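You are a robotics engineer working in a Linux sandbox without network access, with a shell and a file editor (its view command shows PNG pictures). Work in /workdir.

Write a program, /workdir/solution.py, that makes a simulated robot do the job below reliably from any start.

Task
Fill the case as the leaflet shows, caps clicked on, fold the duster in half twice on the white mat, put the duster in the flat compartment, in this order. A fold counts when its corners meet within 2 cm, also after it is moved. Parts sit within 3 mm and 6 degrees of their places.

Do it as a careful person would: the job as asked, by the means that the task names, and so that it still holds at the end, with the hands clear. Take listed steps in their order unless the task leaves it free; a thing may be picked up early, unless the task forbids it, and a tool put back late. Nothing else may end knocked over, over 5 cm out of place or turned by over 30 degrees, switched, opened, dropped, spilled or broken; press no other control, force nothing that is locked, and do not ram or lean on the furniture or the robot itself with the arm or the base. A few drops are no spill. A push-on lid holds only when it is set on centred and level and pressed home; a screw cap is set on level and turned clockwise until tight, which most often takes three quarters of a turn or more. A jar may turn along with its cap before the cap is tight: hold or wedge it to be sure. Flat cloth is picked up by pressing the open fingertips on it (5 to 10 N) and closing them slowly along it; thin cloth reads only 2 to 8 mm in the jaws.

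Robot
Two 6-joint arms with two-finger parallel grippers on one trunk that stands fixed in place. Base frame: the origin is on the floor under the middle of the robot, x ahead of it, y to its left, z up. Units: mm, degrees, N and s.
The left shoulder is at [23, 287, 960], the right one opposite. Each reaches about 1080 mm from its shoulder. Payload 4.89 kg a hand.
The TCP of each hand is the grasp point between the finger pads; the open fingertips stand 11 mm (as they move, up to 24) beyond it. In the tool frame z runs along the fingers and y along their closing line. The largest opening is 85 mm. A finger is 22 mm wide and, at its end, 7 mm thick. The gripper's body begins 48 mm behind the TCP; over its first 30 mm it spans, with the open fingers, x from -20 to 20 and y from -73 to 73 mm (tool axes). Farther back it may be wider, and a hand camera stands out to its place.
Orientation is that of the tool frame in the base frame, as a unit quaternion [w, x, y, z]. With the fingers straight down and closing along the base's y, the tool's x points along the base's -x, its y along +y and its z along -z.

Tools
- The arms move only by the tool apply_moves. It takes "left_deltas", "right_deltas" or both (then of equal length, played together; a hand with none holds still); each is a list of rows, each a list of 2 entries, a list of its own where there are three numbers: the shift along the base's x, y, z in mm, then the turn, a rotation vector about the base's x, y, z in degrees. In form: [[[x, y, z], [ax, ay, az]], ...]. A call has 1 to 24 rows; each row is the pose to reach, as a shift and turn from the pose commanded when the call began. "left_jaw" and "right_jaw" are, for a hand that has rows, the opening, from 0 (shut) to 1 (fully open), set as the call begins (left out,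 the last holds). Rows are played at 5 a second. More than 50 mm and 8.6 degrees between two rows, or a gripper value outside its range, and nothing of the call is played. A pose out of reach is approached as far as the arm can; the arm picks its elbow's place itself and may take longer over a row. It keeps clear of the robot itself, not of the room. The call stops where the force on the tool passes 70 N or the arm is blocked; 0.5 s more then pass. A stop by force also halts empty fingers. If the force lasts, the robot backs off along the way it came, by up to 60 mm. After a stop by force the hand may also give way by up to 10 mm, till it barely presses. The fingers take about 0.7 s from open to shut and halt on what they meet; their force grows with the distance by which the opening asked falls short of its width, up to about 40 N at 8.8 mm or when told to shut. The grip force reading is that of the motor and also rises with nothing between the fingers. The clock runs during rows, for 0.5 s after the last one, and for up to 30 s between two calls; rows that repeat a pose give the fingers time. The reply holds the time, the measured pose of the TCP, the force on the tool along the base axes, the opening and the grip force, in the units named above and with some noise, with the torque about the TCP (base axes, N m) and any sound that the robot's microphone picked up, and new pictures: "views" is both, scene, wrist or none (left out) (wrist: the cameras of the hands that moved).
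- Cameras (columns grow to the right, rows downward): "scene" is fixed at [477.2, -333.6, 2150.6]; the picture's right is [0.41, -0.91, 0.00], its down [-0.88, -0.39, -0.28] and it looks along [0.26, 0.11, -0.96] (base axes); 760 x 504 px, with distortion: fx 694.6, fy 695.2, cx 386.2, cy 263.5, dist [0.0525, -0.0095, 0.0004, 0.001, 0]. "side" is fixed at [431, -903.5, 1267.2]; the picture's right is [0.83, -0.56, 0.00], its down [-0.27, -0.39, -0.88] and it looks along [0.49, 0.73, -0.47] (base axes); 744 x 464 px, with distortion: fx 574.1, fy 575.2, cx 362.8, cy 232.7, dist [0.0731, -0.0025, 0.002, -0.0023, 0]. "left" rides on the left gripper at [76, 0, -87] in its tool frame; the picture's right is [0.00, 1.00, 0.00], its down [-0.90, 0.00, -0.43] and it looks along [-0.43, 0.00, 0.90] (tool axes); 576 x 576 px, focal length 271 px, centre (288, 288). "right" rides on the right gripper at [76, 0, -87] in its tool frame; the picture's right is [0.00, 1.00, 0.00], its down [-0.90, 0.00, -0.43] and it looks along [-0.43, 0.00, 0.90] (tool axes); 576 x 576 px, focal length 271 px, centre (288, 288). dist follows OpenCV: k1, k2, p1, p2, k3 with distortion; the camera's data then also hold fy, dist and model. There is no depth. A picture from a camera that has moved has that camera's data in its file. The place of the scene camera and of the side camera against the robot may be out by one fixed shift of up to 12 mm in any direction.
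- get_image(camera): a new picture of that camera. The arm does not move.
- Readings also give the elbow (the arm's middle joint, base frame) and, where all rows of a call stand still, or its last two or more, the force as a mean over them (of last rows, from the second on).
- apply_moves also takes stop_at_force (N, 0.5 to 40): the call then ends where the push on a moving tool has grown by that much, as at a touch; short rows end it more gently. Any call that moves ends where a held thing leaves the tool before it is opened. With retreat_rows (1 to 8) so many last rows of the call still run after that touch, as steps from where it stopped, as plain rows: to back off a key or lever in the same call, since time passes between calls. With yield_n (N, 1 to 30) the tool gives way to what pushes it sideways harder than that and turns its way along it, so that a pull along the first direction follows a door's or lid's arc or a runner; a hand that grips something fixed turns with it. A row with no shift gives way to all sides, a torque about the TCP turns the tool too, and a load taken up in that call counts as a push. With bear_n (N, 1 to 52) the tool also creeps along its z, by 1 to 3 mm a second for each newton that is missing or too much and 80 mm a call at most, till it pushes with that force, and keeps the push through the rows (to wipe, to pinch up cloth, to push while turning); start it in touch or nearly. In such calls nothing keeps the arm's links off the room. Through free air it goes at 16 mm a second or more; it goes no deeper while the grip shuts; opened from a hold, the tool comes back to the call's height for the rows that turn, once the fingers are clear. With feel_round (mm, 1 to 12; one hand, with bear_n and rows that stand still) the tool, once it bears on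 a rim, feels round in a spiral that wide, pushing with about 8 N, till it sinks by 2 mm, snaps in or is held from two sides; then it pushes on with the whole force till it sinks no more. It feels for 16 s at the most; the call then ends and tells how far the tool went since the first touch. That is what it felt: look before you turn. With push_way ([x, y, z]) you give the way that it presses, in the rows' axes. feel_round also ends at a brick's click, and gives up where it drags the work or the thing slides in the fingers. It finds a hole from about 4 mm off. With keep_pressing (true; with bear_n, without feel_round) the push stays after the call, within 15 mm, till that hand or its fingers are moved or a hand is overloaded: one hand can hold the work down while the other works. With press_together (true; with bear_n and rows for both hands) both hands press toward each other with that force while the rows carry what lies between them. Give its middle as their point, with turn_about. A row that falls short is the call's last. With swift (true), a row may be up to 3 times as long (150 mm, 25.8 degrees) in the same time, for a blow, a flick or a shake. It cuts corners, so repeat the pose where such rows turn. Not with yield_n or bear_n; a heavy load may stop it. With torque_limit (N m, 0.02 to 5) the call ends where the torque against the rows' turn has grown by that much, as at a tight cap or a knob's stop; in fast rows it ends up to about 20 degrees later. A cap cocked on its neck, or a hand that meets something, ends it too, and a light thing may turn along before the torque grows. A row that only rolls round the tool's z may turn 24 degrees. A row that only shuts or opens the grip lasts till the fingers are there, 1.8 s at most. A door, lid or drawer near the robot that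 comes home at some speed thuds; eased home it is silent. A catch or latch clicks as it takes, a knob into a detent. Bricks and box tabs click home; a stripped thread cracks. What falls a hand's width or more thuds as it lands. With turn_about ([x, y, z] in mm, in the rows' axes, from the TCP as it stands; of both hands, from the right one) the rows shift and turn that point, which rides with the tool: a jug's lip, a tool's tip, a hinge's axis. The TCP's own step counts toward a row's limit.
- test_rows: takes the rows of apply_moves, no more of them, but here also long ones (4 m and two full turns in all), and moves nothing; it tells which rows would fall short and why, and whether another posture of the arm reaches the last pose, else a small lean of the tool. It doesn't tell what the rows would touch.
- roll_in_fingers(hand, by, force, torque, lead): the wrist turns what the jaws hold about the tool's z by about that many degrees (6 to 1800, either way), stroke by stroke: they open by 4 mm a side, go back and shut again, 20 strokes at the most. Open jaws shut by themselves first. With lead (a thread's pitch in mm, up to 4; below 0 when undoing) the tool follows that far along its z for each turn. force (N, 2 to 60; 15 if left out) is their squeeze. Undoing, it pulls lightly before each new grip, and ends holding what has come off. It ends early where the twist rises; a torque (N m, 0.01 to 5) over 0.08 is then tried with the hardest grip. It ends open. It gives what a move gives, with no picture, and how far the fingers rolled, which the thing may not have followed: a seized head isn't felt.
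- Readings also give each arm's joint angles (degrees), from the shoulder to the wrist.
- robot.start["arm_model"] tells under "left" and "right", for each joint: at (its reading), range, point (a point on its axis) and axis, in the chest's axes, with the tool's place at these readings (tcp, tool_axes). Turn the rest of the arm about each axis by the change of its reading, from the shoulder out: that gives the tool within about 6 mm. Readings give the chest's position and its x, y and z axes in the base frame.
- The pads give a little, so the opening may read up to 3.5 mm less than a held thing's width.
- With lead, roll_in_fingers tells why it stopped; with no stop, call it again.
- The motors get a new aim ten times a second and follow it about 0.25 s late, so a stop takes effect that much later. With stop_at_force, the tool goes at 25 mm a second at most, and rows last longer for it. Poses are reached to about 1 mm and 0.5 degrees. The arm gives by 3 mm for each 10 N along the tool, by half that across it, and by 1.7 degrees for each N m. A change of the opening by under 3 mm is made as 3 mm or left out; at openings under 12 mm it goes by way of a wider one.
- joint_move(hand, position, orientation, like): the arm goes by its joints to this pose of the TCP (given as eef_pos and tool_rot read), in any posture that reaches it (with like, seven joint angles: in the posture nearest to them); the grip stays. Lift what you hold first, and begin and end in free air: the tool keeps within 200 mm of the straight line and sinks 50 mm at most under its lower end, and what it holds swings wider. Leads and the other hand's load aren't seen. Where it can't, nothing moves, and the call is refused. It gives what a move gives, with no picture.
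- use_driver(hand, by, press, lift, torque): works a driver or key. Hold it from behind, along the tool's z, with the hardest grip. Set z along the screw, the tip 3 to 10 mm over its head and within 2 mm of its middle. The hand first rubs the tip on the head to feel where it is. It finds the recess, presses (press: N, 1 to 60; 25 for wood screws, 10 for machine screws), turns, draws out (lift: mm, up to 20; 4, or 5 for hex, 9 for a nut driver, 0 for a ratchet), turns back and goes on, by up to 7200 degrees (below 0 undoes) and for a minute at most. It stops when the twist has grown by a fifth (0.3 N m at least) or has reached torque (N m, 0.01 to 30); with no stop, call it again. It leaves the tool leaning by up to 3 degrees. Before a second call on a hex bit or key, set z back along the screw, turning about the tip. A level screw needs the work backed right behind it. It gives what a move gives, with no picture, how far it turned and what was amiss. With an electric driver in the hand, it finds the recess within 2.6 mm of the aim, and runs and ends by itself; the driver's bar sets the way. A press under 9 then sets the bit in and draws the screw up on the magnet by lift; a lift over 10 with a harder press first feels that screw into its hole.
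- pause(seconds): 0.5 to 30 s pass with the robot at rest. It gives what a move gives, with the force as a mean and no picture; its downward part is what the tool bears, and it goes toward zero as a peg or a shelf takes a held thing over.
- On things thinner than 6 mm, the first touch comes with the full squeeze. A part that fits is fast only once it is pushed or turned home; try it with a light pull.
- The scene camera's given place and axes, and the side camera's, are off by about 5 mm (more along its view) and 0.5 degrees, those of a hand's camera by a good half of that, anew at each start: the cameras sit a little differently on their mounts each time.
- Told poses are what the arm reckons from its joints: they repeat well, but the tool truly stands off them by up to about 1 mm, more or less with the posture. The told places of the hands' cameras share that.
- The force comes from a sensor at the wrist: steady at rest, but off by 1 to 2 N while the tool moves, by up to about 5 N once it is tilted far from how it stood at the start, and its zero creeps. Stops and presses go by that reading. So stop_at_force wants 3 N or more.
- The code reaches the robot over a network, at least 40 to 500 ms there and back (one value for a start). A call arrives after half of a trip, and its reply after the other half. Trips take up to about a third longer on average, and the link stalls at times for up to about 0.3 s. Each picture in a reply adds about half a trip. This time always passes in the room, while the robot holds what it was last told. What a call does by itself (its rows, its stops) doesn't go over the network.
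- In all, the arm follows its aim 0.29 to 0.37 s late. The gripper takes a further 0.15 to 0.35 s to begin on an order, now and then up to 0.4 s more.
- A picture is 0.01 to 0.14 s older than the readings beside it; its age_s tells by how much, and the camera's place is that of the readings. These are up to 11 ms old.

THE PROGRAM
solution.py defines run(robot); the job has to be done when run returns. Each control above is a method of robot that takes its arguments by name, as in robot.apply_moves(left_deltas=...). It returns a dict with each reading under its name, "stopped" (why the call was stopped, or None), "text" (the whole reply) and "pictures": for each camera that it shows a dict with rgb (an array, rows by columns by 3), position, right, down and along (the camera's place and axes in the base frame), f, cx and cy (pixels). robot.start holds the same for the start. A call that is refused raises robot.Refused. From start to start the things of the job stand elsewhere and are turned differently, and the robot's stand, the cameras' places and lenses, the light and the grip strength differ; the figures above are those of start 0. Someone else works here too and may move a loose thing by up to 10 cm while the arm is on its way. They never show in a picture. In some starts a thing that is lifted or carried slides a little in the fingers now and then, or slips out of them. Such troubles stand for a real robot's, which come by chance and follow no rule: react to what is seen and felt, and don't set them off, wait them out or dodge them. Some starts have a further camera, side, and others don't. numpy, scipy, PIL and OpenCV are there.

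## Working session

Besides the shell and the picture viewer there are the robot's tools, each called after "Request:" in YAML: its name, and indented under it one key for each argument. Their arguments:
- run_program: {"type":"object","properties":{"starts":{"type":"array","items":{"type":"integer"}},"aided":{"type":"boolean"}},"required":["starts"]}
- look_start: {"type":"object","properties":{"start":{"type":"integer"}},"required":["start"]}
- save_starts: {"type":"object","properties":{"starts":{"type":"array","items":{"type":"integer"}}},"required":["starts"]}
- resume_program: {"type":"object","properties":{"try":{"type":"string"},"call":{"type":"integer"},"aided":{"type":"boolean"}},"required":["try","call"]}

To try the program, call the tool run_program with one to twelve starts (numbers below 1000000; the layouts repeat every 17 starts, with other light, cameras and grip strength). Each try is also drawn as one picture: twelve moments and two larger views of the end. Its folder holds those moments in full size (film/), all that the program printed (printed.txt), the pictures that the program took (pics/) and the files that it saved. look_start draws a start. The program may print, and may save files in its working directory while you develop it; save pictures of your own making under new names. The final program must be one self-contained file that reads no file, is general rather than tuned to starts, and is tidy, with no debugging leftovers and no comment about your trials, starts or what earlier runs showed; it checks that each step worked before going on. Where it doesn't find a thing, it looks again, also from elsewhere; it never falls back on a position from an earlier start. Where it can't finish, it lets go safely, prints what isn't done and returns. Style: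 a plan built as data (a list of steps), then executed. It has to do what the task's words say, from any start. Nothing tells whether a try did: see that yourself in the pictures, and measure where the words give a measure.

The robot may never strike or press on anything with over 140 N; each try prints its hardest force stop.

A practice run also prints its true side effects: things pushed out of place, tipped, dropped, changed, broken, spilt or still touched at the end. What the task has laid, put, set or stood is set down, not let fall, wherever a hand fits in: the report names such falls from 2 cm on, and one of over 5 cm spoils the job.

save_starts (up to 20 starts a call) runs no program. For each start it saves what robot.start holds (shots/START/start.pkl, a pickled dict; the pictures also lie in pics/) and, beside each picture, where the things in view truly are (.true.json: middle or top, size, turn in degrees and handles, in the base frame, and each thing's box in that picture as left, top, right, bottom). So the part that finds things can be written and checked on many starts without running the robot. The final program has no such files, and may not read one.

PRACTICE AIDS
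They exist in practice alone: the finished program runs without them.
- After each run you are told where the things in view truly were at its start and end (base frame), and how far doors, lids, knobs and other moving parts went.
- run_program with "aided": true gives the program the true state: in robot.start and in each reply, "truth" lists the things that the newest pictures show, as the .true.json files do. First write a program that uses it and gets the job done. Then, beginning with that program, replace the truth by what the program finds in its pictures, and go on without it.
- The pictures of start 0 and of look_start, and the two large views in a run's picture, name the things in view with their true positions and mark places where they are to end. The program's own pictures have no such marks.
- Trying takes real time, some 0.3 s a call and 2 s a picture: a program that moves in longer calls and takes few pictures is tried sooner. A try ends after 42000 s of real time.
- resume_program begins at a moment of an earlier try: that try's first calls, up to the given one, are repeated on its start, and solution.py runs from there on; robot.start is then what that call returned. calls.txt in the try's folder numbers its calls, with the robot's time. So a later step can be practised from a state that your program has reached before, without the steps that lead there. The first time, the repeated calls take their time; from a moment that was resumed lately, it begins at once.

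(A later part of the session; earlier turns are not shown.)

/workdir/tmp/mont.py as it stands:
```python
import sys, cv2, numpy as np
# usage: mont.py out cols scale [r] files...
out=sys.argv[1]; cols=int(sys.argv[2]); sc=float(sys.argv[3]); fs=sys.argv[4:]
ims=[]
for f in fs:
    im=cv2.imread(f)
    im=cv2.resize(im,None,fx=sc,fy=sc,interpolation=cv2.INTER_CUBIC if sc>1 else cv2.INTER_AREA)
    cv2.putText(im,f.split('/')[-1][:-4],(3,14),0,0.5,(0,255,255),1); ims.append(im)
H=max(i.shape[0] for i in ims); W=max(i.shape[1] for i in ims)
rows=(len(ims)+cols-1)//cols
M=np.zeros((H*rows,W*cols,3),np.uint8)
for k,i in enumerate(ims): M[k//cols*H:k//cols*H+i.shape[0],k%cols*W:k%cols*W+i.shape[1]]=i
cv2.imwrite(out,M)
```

```bash
cd /workdir; cat tmp/sum.py | head -40; ls runs/068_start35 runs/072_start45; cat exp/dev.py
```

```text
import sys,re,glob,os,subprocess
fs=[]
for r in sys.argv[1:]:
  for d in sorted(glob.glob('/workdir/runs/%s*'%r)):
    print('==',d.split('/')[-1]); out=''; big=False
    for l in open(d+'/log.txt'):
        l=l.rstrip()
        if l.startswith('OUTLINE'):
            w=l.split(); big=float(w[3])>0.85 or folded if 'folded' in dir() else float(w[3])>0.85; out+=' [%s %.2f]'%(w[1],float(w[3]))
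        elif 'QUAD' in l and big: out+=re.sub(r', ',',',l.replace('  QUAD sides','').replace('TRUE d ',''))
        elif l.startswith('====='):
            n=l.split()[1]
            if n in('spread','lay_triangle','halve','quarter','stow'): out+='\n'+n; folded=n in('halve','quarter','stow')
            elif n!='drape': out+=' '+n
        elif '>> scoop' in l:
            m=re.search(r"\((\w+), '(\w)\w+', ([\d.]+)",l); out+=' %s%s%s'%(m[2].upper(),m[3],'' if m[1]=='True' else '!')
        elif l.startswith('DANGLE') or '>> catch' in l or '>> pluck' in l: out+=('\n  ' if l[0]=='D' else '\n' if 'pluck' in l else ' ')+re.sub(r' +',' ',l.replace('DANGLE','').replace('>>','').replace('.0','').replace('. ',' ').replace('.]',']'))
        elif '>> take_' in l: out+=' '+l.split('>> ')[1]
        elif '>> pinch' in l: out+=' '+re.sub(r"[(']True, '|'\)|rise |lean ",'',l.split('pinch')[1]).strip()
        elif '>> shortfall' in l: out+=' short'+l.split()[-1]
        elif '>> misfit' in l and big: out+=' mis'+l.split()[-1]
        elif 'TROUB' in l or l.startswith('NOTE'): out+='\n'+l
        elif l.startswith('#') and ('STOP' in l and not re.search(r'hand\): force$',l) or 'would' in l or 'short' in l or 'leant' in l or 'reach' in l): out+=' <<%s %s>>'%(l.split()[0],re.split(r' z\d+ | g[\d./]+ (?=[a-zA-Z]{3})',l)[-1][:70])
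    print(out); folded=False
    fs+=sorted(glob.glob(d+'/o*.png'))[-int(os.environ.get('N',99)):]
if os.environ.get('N')!='0': subprocess.run(['python3','/workdir/tmp/mont.py','/workdir/tmp/m.png',os.environ.get('C','7'),os.environ.get('S','0.4')]+fs)
runs/068_start35:
calls.txt
film
film.png
pics
printed.txt
solution.py

runs/072_start45:
calls.txt
film
film.png
log.txt
o009.pkl
o009.png
o016.pkl
o016.png
o023.pkl
o023.png
o047.pkl
o047.png
o060.pkl
o060.png
pics
printed.txt
solution.py


# ================================================================ dev hooks (not part of the final program)
import time, pickle, os, traceback, sys
np.set_printoptions(suppress=True)
T0=time.time(); DEV={'n':0,'truth':None,'img':0}
def P(*a):
    with open('log.txt','a') as f: print(*a,file=f)
def thing(name):
    r=[t for t in (DEV['truth'] or []) if t['name']==name]
    return r[0] if r else None
def true_corners():
    d=thing('duster'); return None if d is None else np.array(d['own_corners'])
_init=Rig.__init__
def _rinit(s,robot):
    if 'arm_model' not in robot.start:
        st=pickle.load(open('/workdir/shots/1/start.pkl','rb')); robot.start['arm_model']=st['arm_model']
    DEV['truth']=robot.start.get('truth'); _init(s,robot)
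Rig.__init__=_rinit
_call=Rig.call
def _c(s,control,**a):
    r=_call(s,control,**a); DEV['n']+=1
    if r.get('truth'): DEV['truth']=r['truth']
    fr=[f.name for f in traceback.extract_stack()[:-1] if f.name not in('move','go','shift','stay','travel','view','run','<module>','follow','_c','wrapped','_run_module_as_main','_run_code','snap')][-2:]
    hs=[h for h in HANDS if h+'_deltas' in a or a.get('hand')==h]
    ex=[l for l in r['text'].split('\n') if not l.startswith(('left_','right_','chest','t:','left joints','right joints')) and l.strip() and control!='get_image']
    d=thing('duster') if DEV.get('cloth') else None
    P('#%d t=%.0f r=%.0f'%(DEV['n'],s.reading['t'],time.time()-T0),'/'.join(fr),control if control!='apply_moves' else '',*['%s%s F%s g%.1f/%.0f'%(h[0],s.position(h),s.force(h).round(0).astype(int),s.gap(h),s.reading[h+'_gripper_force']) for h in hs],
      '' if d is None else ('%s '%str(np.array(d['own_corners']).astype(int).tolist()).replace(' ','') if DEV['cloth']>1 or control=='get_image' else '')+'%.2f z%d'%(d['lies_open'],d['top_z']),' | '.join(ex).replace('stopped in row','STOP').replace('; the commanded pose','#').split('#')[0].replace('the force on the tool changed by as much as was asked','force')[:500])
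    return r
Rig.call=_c
NAMES={'red eyepiece':'red eyepiece','yellow eyepiece':'yellow eyepiece','blue eyepiece':'blue eyepiece','brass extender tube':'tube','lens fluid bottle':'bottle','orange dust blower':'blower','white eye cap':'white cap','green tube cap':'green cap','teal bottle cap':'teal cap'}
def tr(name): return [(t['centre'],t['tilt']) for t in (DEV['truth'] or []) if NAMES.get(t['name'])==name]
def spy(owner,name,after=None):
    f=owner[name] if isinstance(owner,dict) else getattr(owner,name)
    def wrapped(*a,**k):
        if after is None: P('=====',name,[x for x in a[1:] if isinstance(x,(str,int,float))])
        r=f(*a,**k)
        if after: P('  >>',name,after(r,*a))
        return r
    if isinstance(owner,dict): owner[name]=wrapped
    else: setattr(owner,name,wrapped)
spy(Bench,'seat'); spy(Bench,'cap'); spy(Bench,'survey'); spy(Bench,'stand_up'); spy(Bench,'grasp',lambda r,s,n,*a:(r,n,s.rig.gap(RIGHT),tr(n))); spy(globals(),'find_lying',lambda r,v,n,*l:(n,r and (r[0].round(),round(r[1])),tr(n))); spy(Bench,'press')
spy(Bench,'plan_hold',lambda r,*a:np.round(r))
spy(Bench,'lower',lambda r,*a:round(r,1))
spy(Bench,'shows',lambda r,s,n,*a:(r,tr(n)))
spy(Bench,'follow_case',lambda r,s:(s.case.middle.round(1),round(s.case.yaw,2)))
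spy(Bench,'notice',lambda r,s,v:(len(r),len(s.loose),sum(s.left.values()),'WRONG' if DEV['truth'] and any(tr(n) and min(norm(np.array(c[:2])-p) for c,_ in tr(n))>10 for n,p in s.loose) else '',' '.join('%s%s'%(n[:3]+n[-3:],p.round().astype(int).tolist()) for n,p in s.loose)))
spy(globals(),'fit_part',lambda r,v,n,f:(n,r.round(1),(r-f[:2]).round(1),min([(np.array(c[:2])-r).round(1).tolist() for c,_ in tr(n)],key=norm,default=None)))
spy(globals(),'fit_mount',lambda r,s,*a:(r[0].round(2),r[1].round(1),round(r[2],2),[len(d) for _,d in s]))
if 1:
    _oi=Outline.__init__
    def _o(s,plan,*a,**k):
        name='o%03d'%DEV['n']; C=true_corners()
        im=np.clip(plan.rgb[:,:,::-1]*(215/np.percentile(plan.rgb,97)),0,255).astype(np.uint8).copy()
        pickle.dump(dict(rgb=plan.rgb.astype(np.uint8),seen=plan.seen,origin=plan.origin,scale=plan.scale,true=C),open(name+'.pkl','wb'))
        try: _oi(s,plan,*a,**k)
        except Trouble: cv2.imwrite(name+'.png',im); raise
        cv2.polylines(im,[plan.cell(s.points).round().astype(np.int32)],True,(0,255,0),1)
        if C is not None:
            for i,c in enumerate(C): cv2.circle(im,tuple(plan.cell(c).round().astype(int).tolist()),4,(0,0,255),-1 if c[2]<747 else 1)
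        im=np.ascontiguousarray(im.transpose(1,0,2)[::-1,::-1]); H,W=im.shape[:2]
        cv2.putText(im,'cover %.2f %s'%(s.cover,'' if s.whole else 'cut'),(200,90),0,0.9,(0,255,255),2)
        cv2.imwrite(name+'.png',im[60:-60,20:-80]); P('OUTLINE',name,'cover %.3f'%s.cover,'whole',s.whole,'ear %.0f'%norm(np.subtract(*s.ear())),*quad(s))
    Outline.__init__=_o
    for _n in ('spread','lay_triangle','unroll','stroke','halve','quarter','stow','lay_halves'): spy(Duster,_n)
    spy(Duster,'take_end',lambda r,s:'lean %d L%.1f/%.0f'%(r,s.rig.gap(LEFT),s.rig.reading['left_gripper_force']))
    spy(Duster,'take_fold',lambda r,s,d:'%s D%d L%.1f/%.0f'%(r,d,s.rig.gap(LEFT),s.rig.reading['left_gripper_force']))
    spy(Duster,'follow_case',lambda r,s,*a:(r.middle.round(1),round(r.yaw,1)))
    _lm=Duster.locate_mat
    def _m(s): DEV['cloth']=2; P('===== locate_mat'); return _lm(s)
    Duster.locate_mat=_m
    _pr=print
    def print(*a,**k):
        if 'file' in k: return _pr(*a,**k)
        P('NOTE',*a); _pr(*a)
    spy(Duster,'pinch',lambda r,s,g,*a:(r,' '.join('%s%.1f/%.0f(rise %.1f lean %.0f)'%(h[0].upper(),s.rig.gap(h),s.rig.reading[h+'_gripper_force'],g[h].rise,np.degrees(np.arccos(min(1,-g[h].upright.apply(UP)[2])))) for h in g)))
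    _di=Dangle.__init__
    def _d(s,views,top):
        name='o%03d'%DEV['n']; C=true_corners(); pickle.dump(dict(views=[v.__dict__ for v in views],top=top,true=C),open('d%03d.pkl'%DEV['n'],'wb'))
        ims=[v.rgb[:,:,::-1].copy() for v in views]
        try:
            _di(s,views,top)
            if s.end is None: return P('DANGLE none')
            s.hold=s.inside(BITE)
            for v,im in zip(views,ims):
                cv2.circle(im,tuple(v.project(s.hold).round().astype(int).tolist()),2,(0,255,0),-1)
                cv2.line(im,*[tuple(v.project(s.hold+at(heading(s.bearing)*k,0)).round().astype(int).tolist()) for k in (-22,22)],(0,255,255),1)
            P('DANGLE',name,'len %.0f'%norm(s.offset),'end',s.offset.round(),'bearing',s.bearing,'' if C is None else 'true %d %s'%(np.linalg.norm(C-s.end,axis=1).argmin(),(C[np.linalg.norm(C-s.end,axis=1).argmin()]-s.end).round()))
        finally:
            cuts=[]
            for v,im in zip(views,ims):
                for c in ([] if C is None else C): cv2.circle(im,tuple(v.project(c).round().astype(int).tolist()),3,(0,0,255),1)
                x=int(np.clip(v.project(top-UP*300)[0],97,479)); cuts.append(im[:520,x-97:x+97][::-1,::-1])
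            cv2.imwrite(name+'.png',np.hstack(cuts))
    Dangle.__init__=_d
    spy(Duster,'catch',lambda r,s,h,d,t,dp:(r,dp,'tent' if t else '','%s%.1f/%.0f'%(h[0].upper(),s.rig.gap(h),s.rig.reading[h+'_gripper_force']),None if true_corners() is None else min((s.rig.rotation(h).inv().apply(c-s.rig.position(h)).round().tolist() for c in true_corners()),key=norm)))
    spy(Duster,'pluck',lambda r,s,o:(r,'L%.1f/%.0f'%(s.rig.gap(LEFT),s.rig.reading['left_gripper_force'])))
    def snap(s,tag):
        ims=[]
        for c in (LEFT,RIGHT,'scene','side'):
            try: v=s.rig.view(c)
            except Exception: continue
            im=v.rgb[:,:,::-1].copy()
            if c=='scene':
                x,y=v.project((s.tips(LEFT)+s.tips(RIGHT))/2-UP*80).astype(int); x=np.clip(x,200,560); y=np.clip(y,200,304); im=im[y-200:y+200,x-200:x+200]
            if c in HANDS: im=np.ascontiguousarray(np.rot90(im,-SIDES[c]))
            ims.append(cv2.resize(im,(560,560)))
        for k,im in enumerate(ims): cv2.imwrite('o%03d%s%d.png'%(DEV['n'],tag,k),im)
        C=true_corners()
        if C is not None: P('NOTE',tag,'span %.0f'%norm(s.tips(LEFT)-s.tips(RIGHT)),(C-(s.tips(LEFT)+s.tips(RIGHT))/2).round().astype(int).tolist())
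    _lt=Duster.lay_triangle
    def _t(s):
        C=true_corners()
        if C is not None and DEV.get('cloth'):
            s.rig.call('get_image',camera='scene'); C=true_corners()
            P('NOTE level span %.0f'%norm(s.tips(LEFT)-s.tips(RIGHT)),(C-(s.tips(LEFT)+s.tips(RIGHT))/2).round().astype(int).tolist())
        return _lt(s)
    Duster.lay_triangle=_t
    spy(Outline,'misfit',lambda r,*a:round(r,1))
    def quad(s):
        if s.cover<0.2: return []
        Q=s.corners(); C=true_corners(); out=['\n  QUAD sides',[round(norm(Q[i]-Q[i-1])) for i in (1,2,3,0)],'gaps',[round(np.linalg.norm(s.points-q,axis=1).min()) for q in Q]]
        if C is not None:
            D=sorted(round(norm(a-b)) for a,b in itertools.combinations(C,2))
            out+=['TRUE d',D if D[0]<45 else '',str([(C[i]-at(Q[np.linalg.norm(Q-C[i,:2],axis=1).argmin()],742)).round().astype(int).tolist() for i in range(4)]).replace(' ','')]
        return out
def cloth_setup(robot):
    rig=Rig(robot); DEV['cloth']=1; b=Bench(rig)
    c=thing('eyepiece case'); m=thing('white mat')
    if c is None or m is None:
        rig.call('get_image',camera='scene'); c=thing('eyepiece case'); m=thing('white mat')
    b.case=Case(c['centre'][:2],c['yaw']+90)
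    b.tops={n:BED+KINDS[n].height+3 for n in HOLES}
    d=Duster(rig,b); d.mat=np.array(m['top'][:2])
    return rig,b,d
spy(Outline,'shortfall',lambda r,*a:r)
spy(Outline,'rumpled',lambda r,*a:r)
```

Request:
save_starts:
  starts: [47]

```text
shots/47: start.pkl, pics/000_scene.true.json, pics/000_right.true.json, pics/000_left.true.json, pics/000_side.true.json
```

```bash
cd /workdir; grep -n "def take_end" -A48 src/g_duster.py | head -70; ls -t runs | head -3; head -c 300 solution.py
```

```text
466:    def take_end(self):
467-        """Slip a finger under the end that stands out over the case's wall, and shut the other on it.
468-
469-        Returns the hand's lean.
470-        """
471-        rig, view = self.rig, self.outline.plan.view
472-        a, b = self.outline.corners()[:2]
473-        case, rim = self.follow_case(view), view.on_plane(view.project(at(b + (a - b) * 0.45, FLOOR + 4)), WALL)
474-        (along, across), slant, low = case.local(rim), tilt(heading(case.yaw + 90), SLANT), BED + 6.5
475-        if not (3 < LEDGE - across < 45 and abs(along - COMPARTMENT[0]) < 50):
476-            raise Trouble("the duster's end does not lie on the wall")
477-
478-        def pose(before, z, gap=44):
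479-            rotation = slant * tool(case.yaw, lean)
480-            edge = at(case.place((along, LEDGE - before)), z) + slant.apply(UP) * 11 * np.sin(np.radians(lean))
481-            return edge + rotation.apply(vec(0, gap / 2, -fingertips(gap))), rotation
482-
483-        outside = LEDGE - across + 10
484-        for lean in range(0, 40, 2):
485-            if rig.arms[LEFT].slack(*pose(outside, low + 30)) > 12:
486-                break
487-        rig.travel({LEFT: pose(outside, low + 30)}, LEVEL - 30, jaw=44)
488-        rig.move({LEFT: [pose(outside, low + 8), pose(outside, low)]}, step=12, dwell=1)
489-        rig.go(LEFT, *pose(12, low), step=7, dwell=1)
490-        rig.go(LEFT, *pose(3.5, WALL + 1.5, 0), jaw=0, dwell=3)
491-        self.holding.add(LEFT)
492-        return lean
493-
494-    def quarter(self):
495-        """Take the end that lies on the wall by its faces, and fold it over onto the other end."""
496-        rig, lean = self.rig, self.take_end()
497-        if rig.gap(LEFT) < BOTH_PLIES:
498-            self.let_go(opening=30)
499-            self.check_halves()
500-            lean = self.take_end()
501-        if rig.gap(LEFT) < BOTH_PLIES:
502-            raise Trouble("not both layers of its end came into the jaws")
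503-        c, d = self.outline.corners()[2:]
504-        first = self.bench.case.yaw + 90
505-        swing = wrap(bearing(c - d) + 90 - first)
506-        way = heading(first + swing)
507-        start, end = self.tips(LEFT)[:2], c + (d - c) * 0.45
508-        arc = ((0.08, 58, 30), (0.25, 84, 8), (0.48, 96, -12), (0.72, 80, -32), (0.91, 44, -45), (1, 11, -45))
509-        path = [(at(start + (end - start) * f, FLOOR + z),
510-                 tilt(heading(first + swing * f), angle) * tool(first + swing * f - 90, lean * max(1 - 1.4 * f, 0)))
511-                for f, z, angle in arc]
512-        if not self.carry({LEFT: path}, step=28, dwell=1):
513-            raise Trouble("the duster's end slipped from the fingers")
514-        rig.shift([LEFT], rig.rotation(LEFT).apply(vec(0, -10, 0)), jaw=20, dwell=2)
072_start45
071_start45
070_start45
"""Fill the eyepiece case, click the caps on, fold the duster twice and put it away."""
import contextlib
import itertools
import time
from dataclasses import dataclass

import cv2
import numpy as np
from scipy.optimize import least_squares
from scipy.spatial.transform import Rotation

LEFT, RIGHT =
```

Request:
save_starts:
  starts: [44]

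```text
shots/44: start.pkl, pics/000_scene.true.json, pics/000_right.true.json, pics/000_left.true.json, pics/000_side.true.json
```

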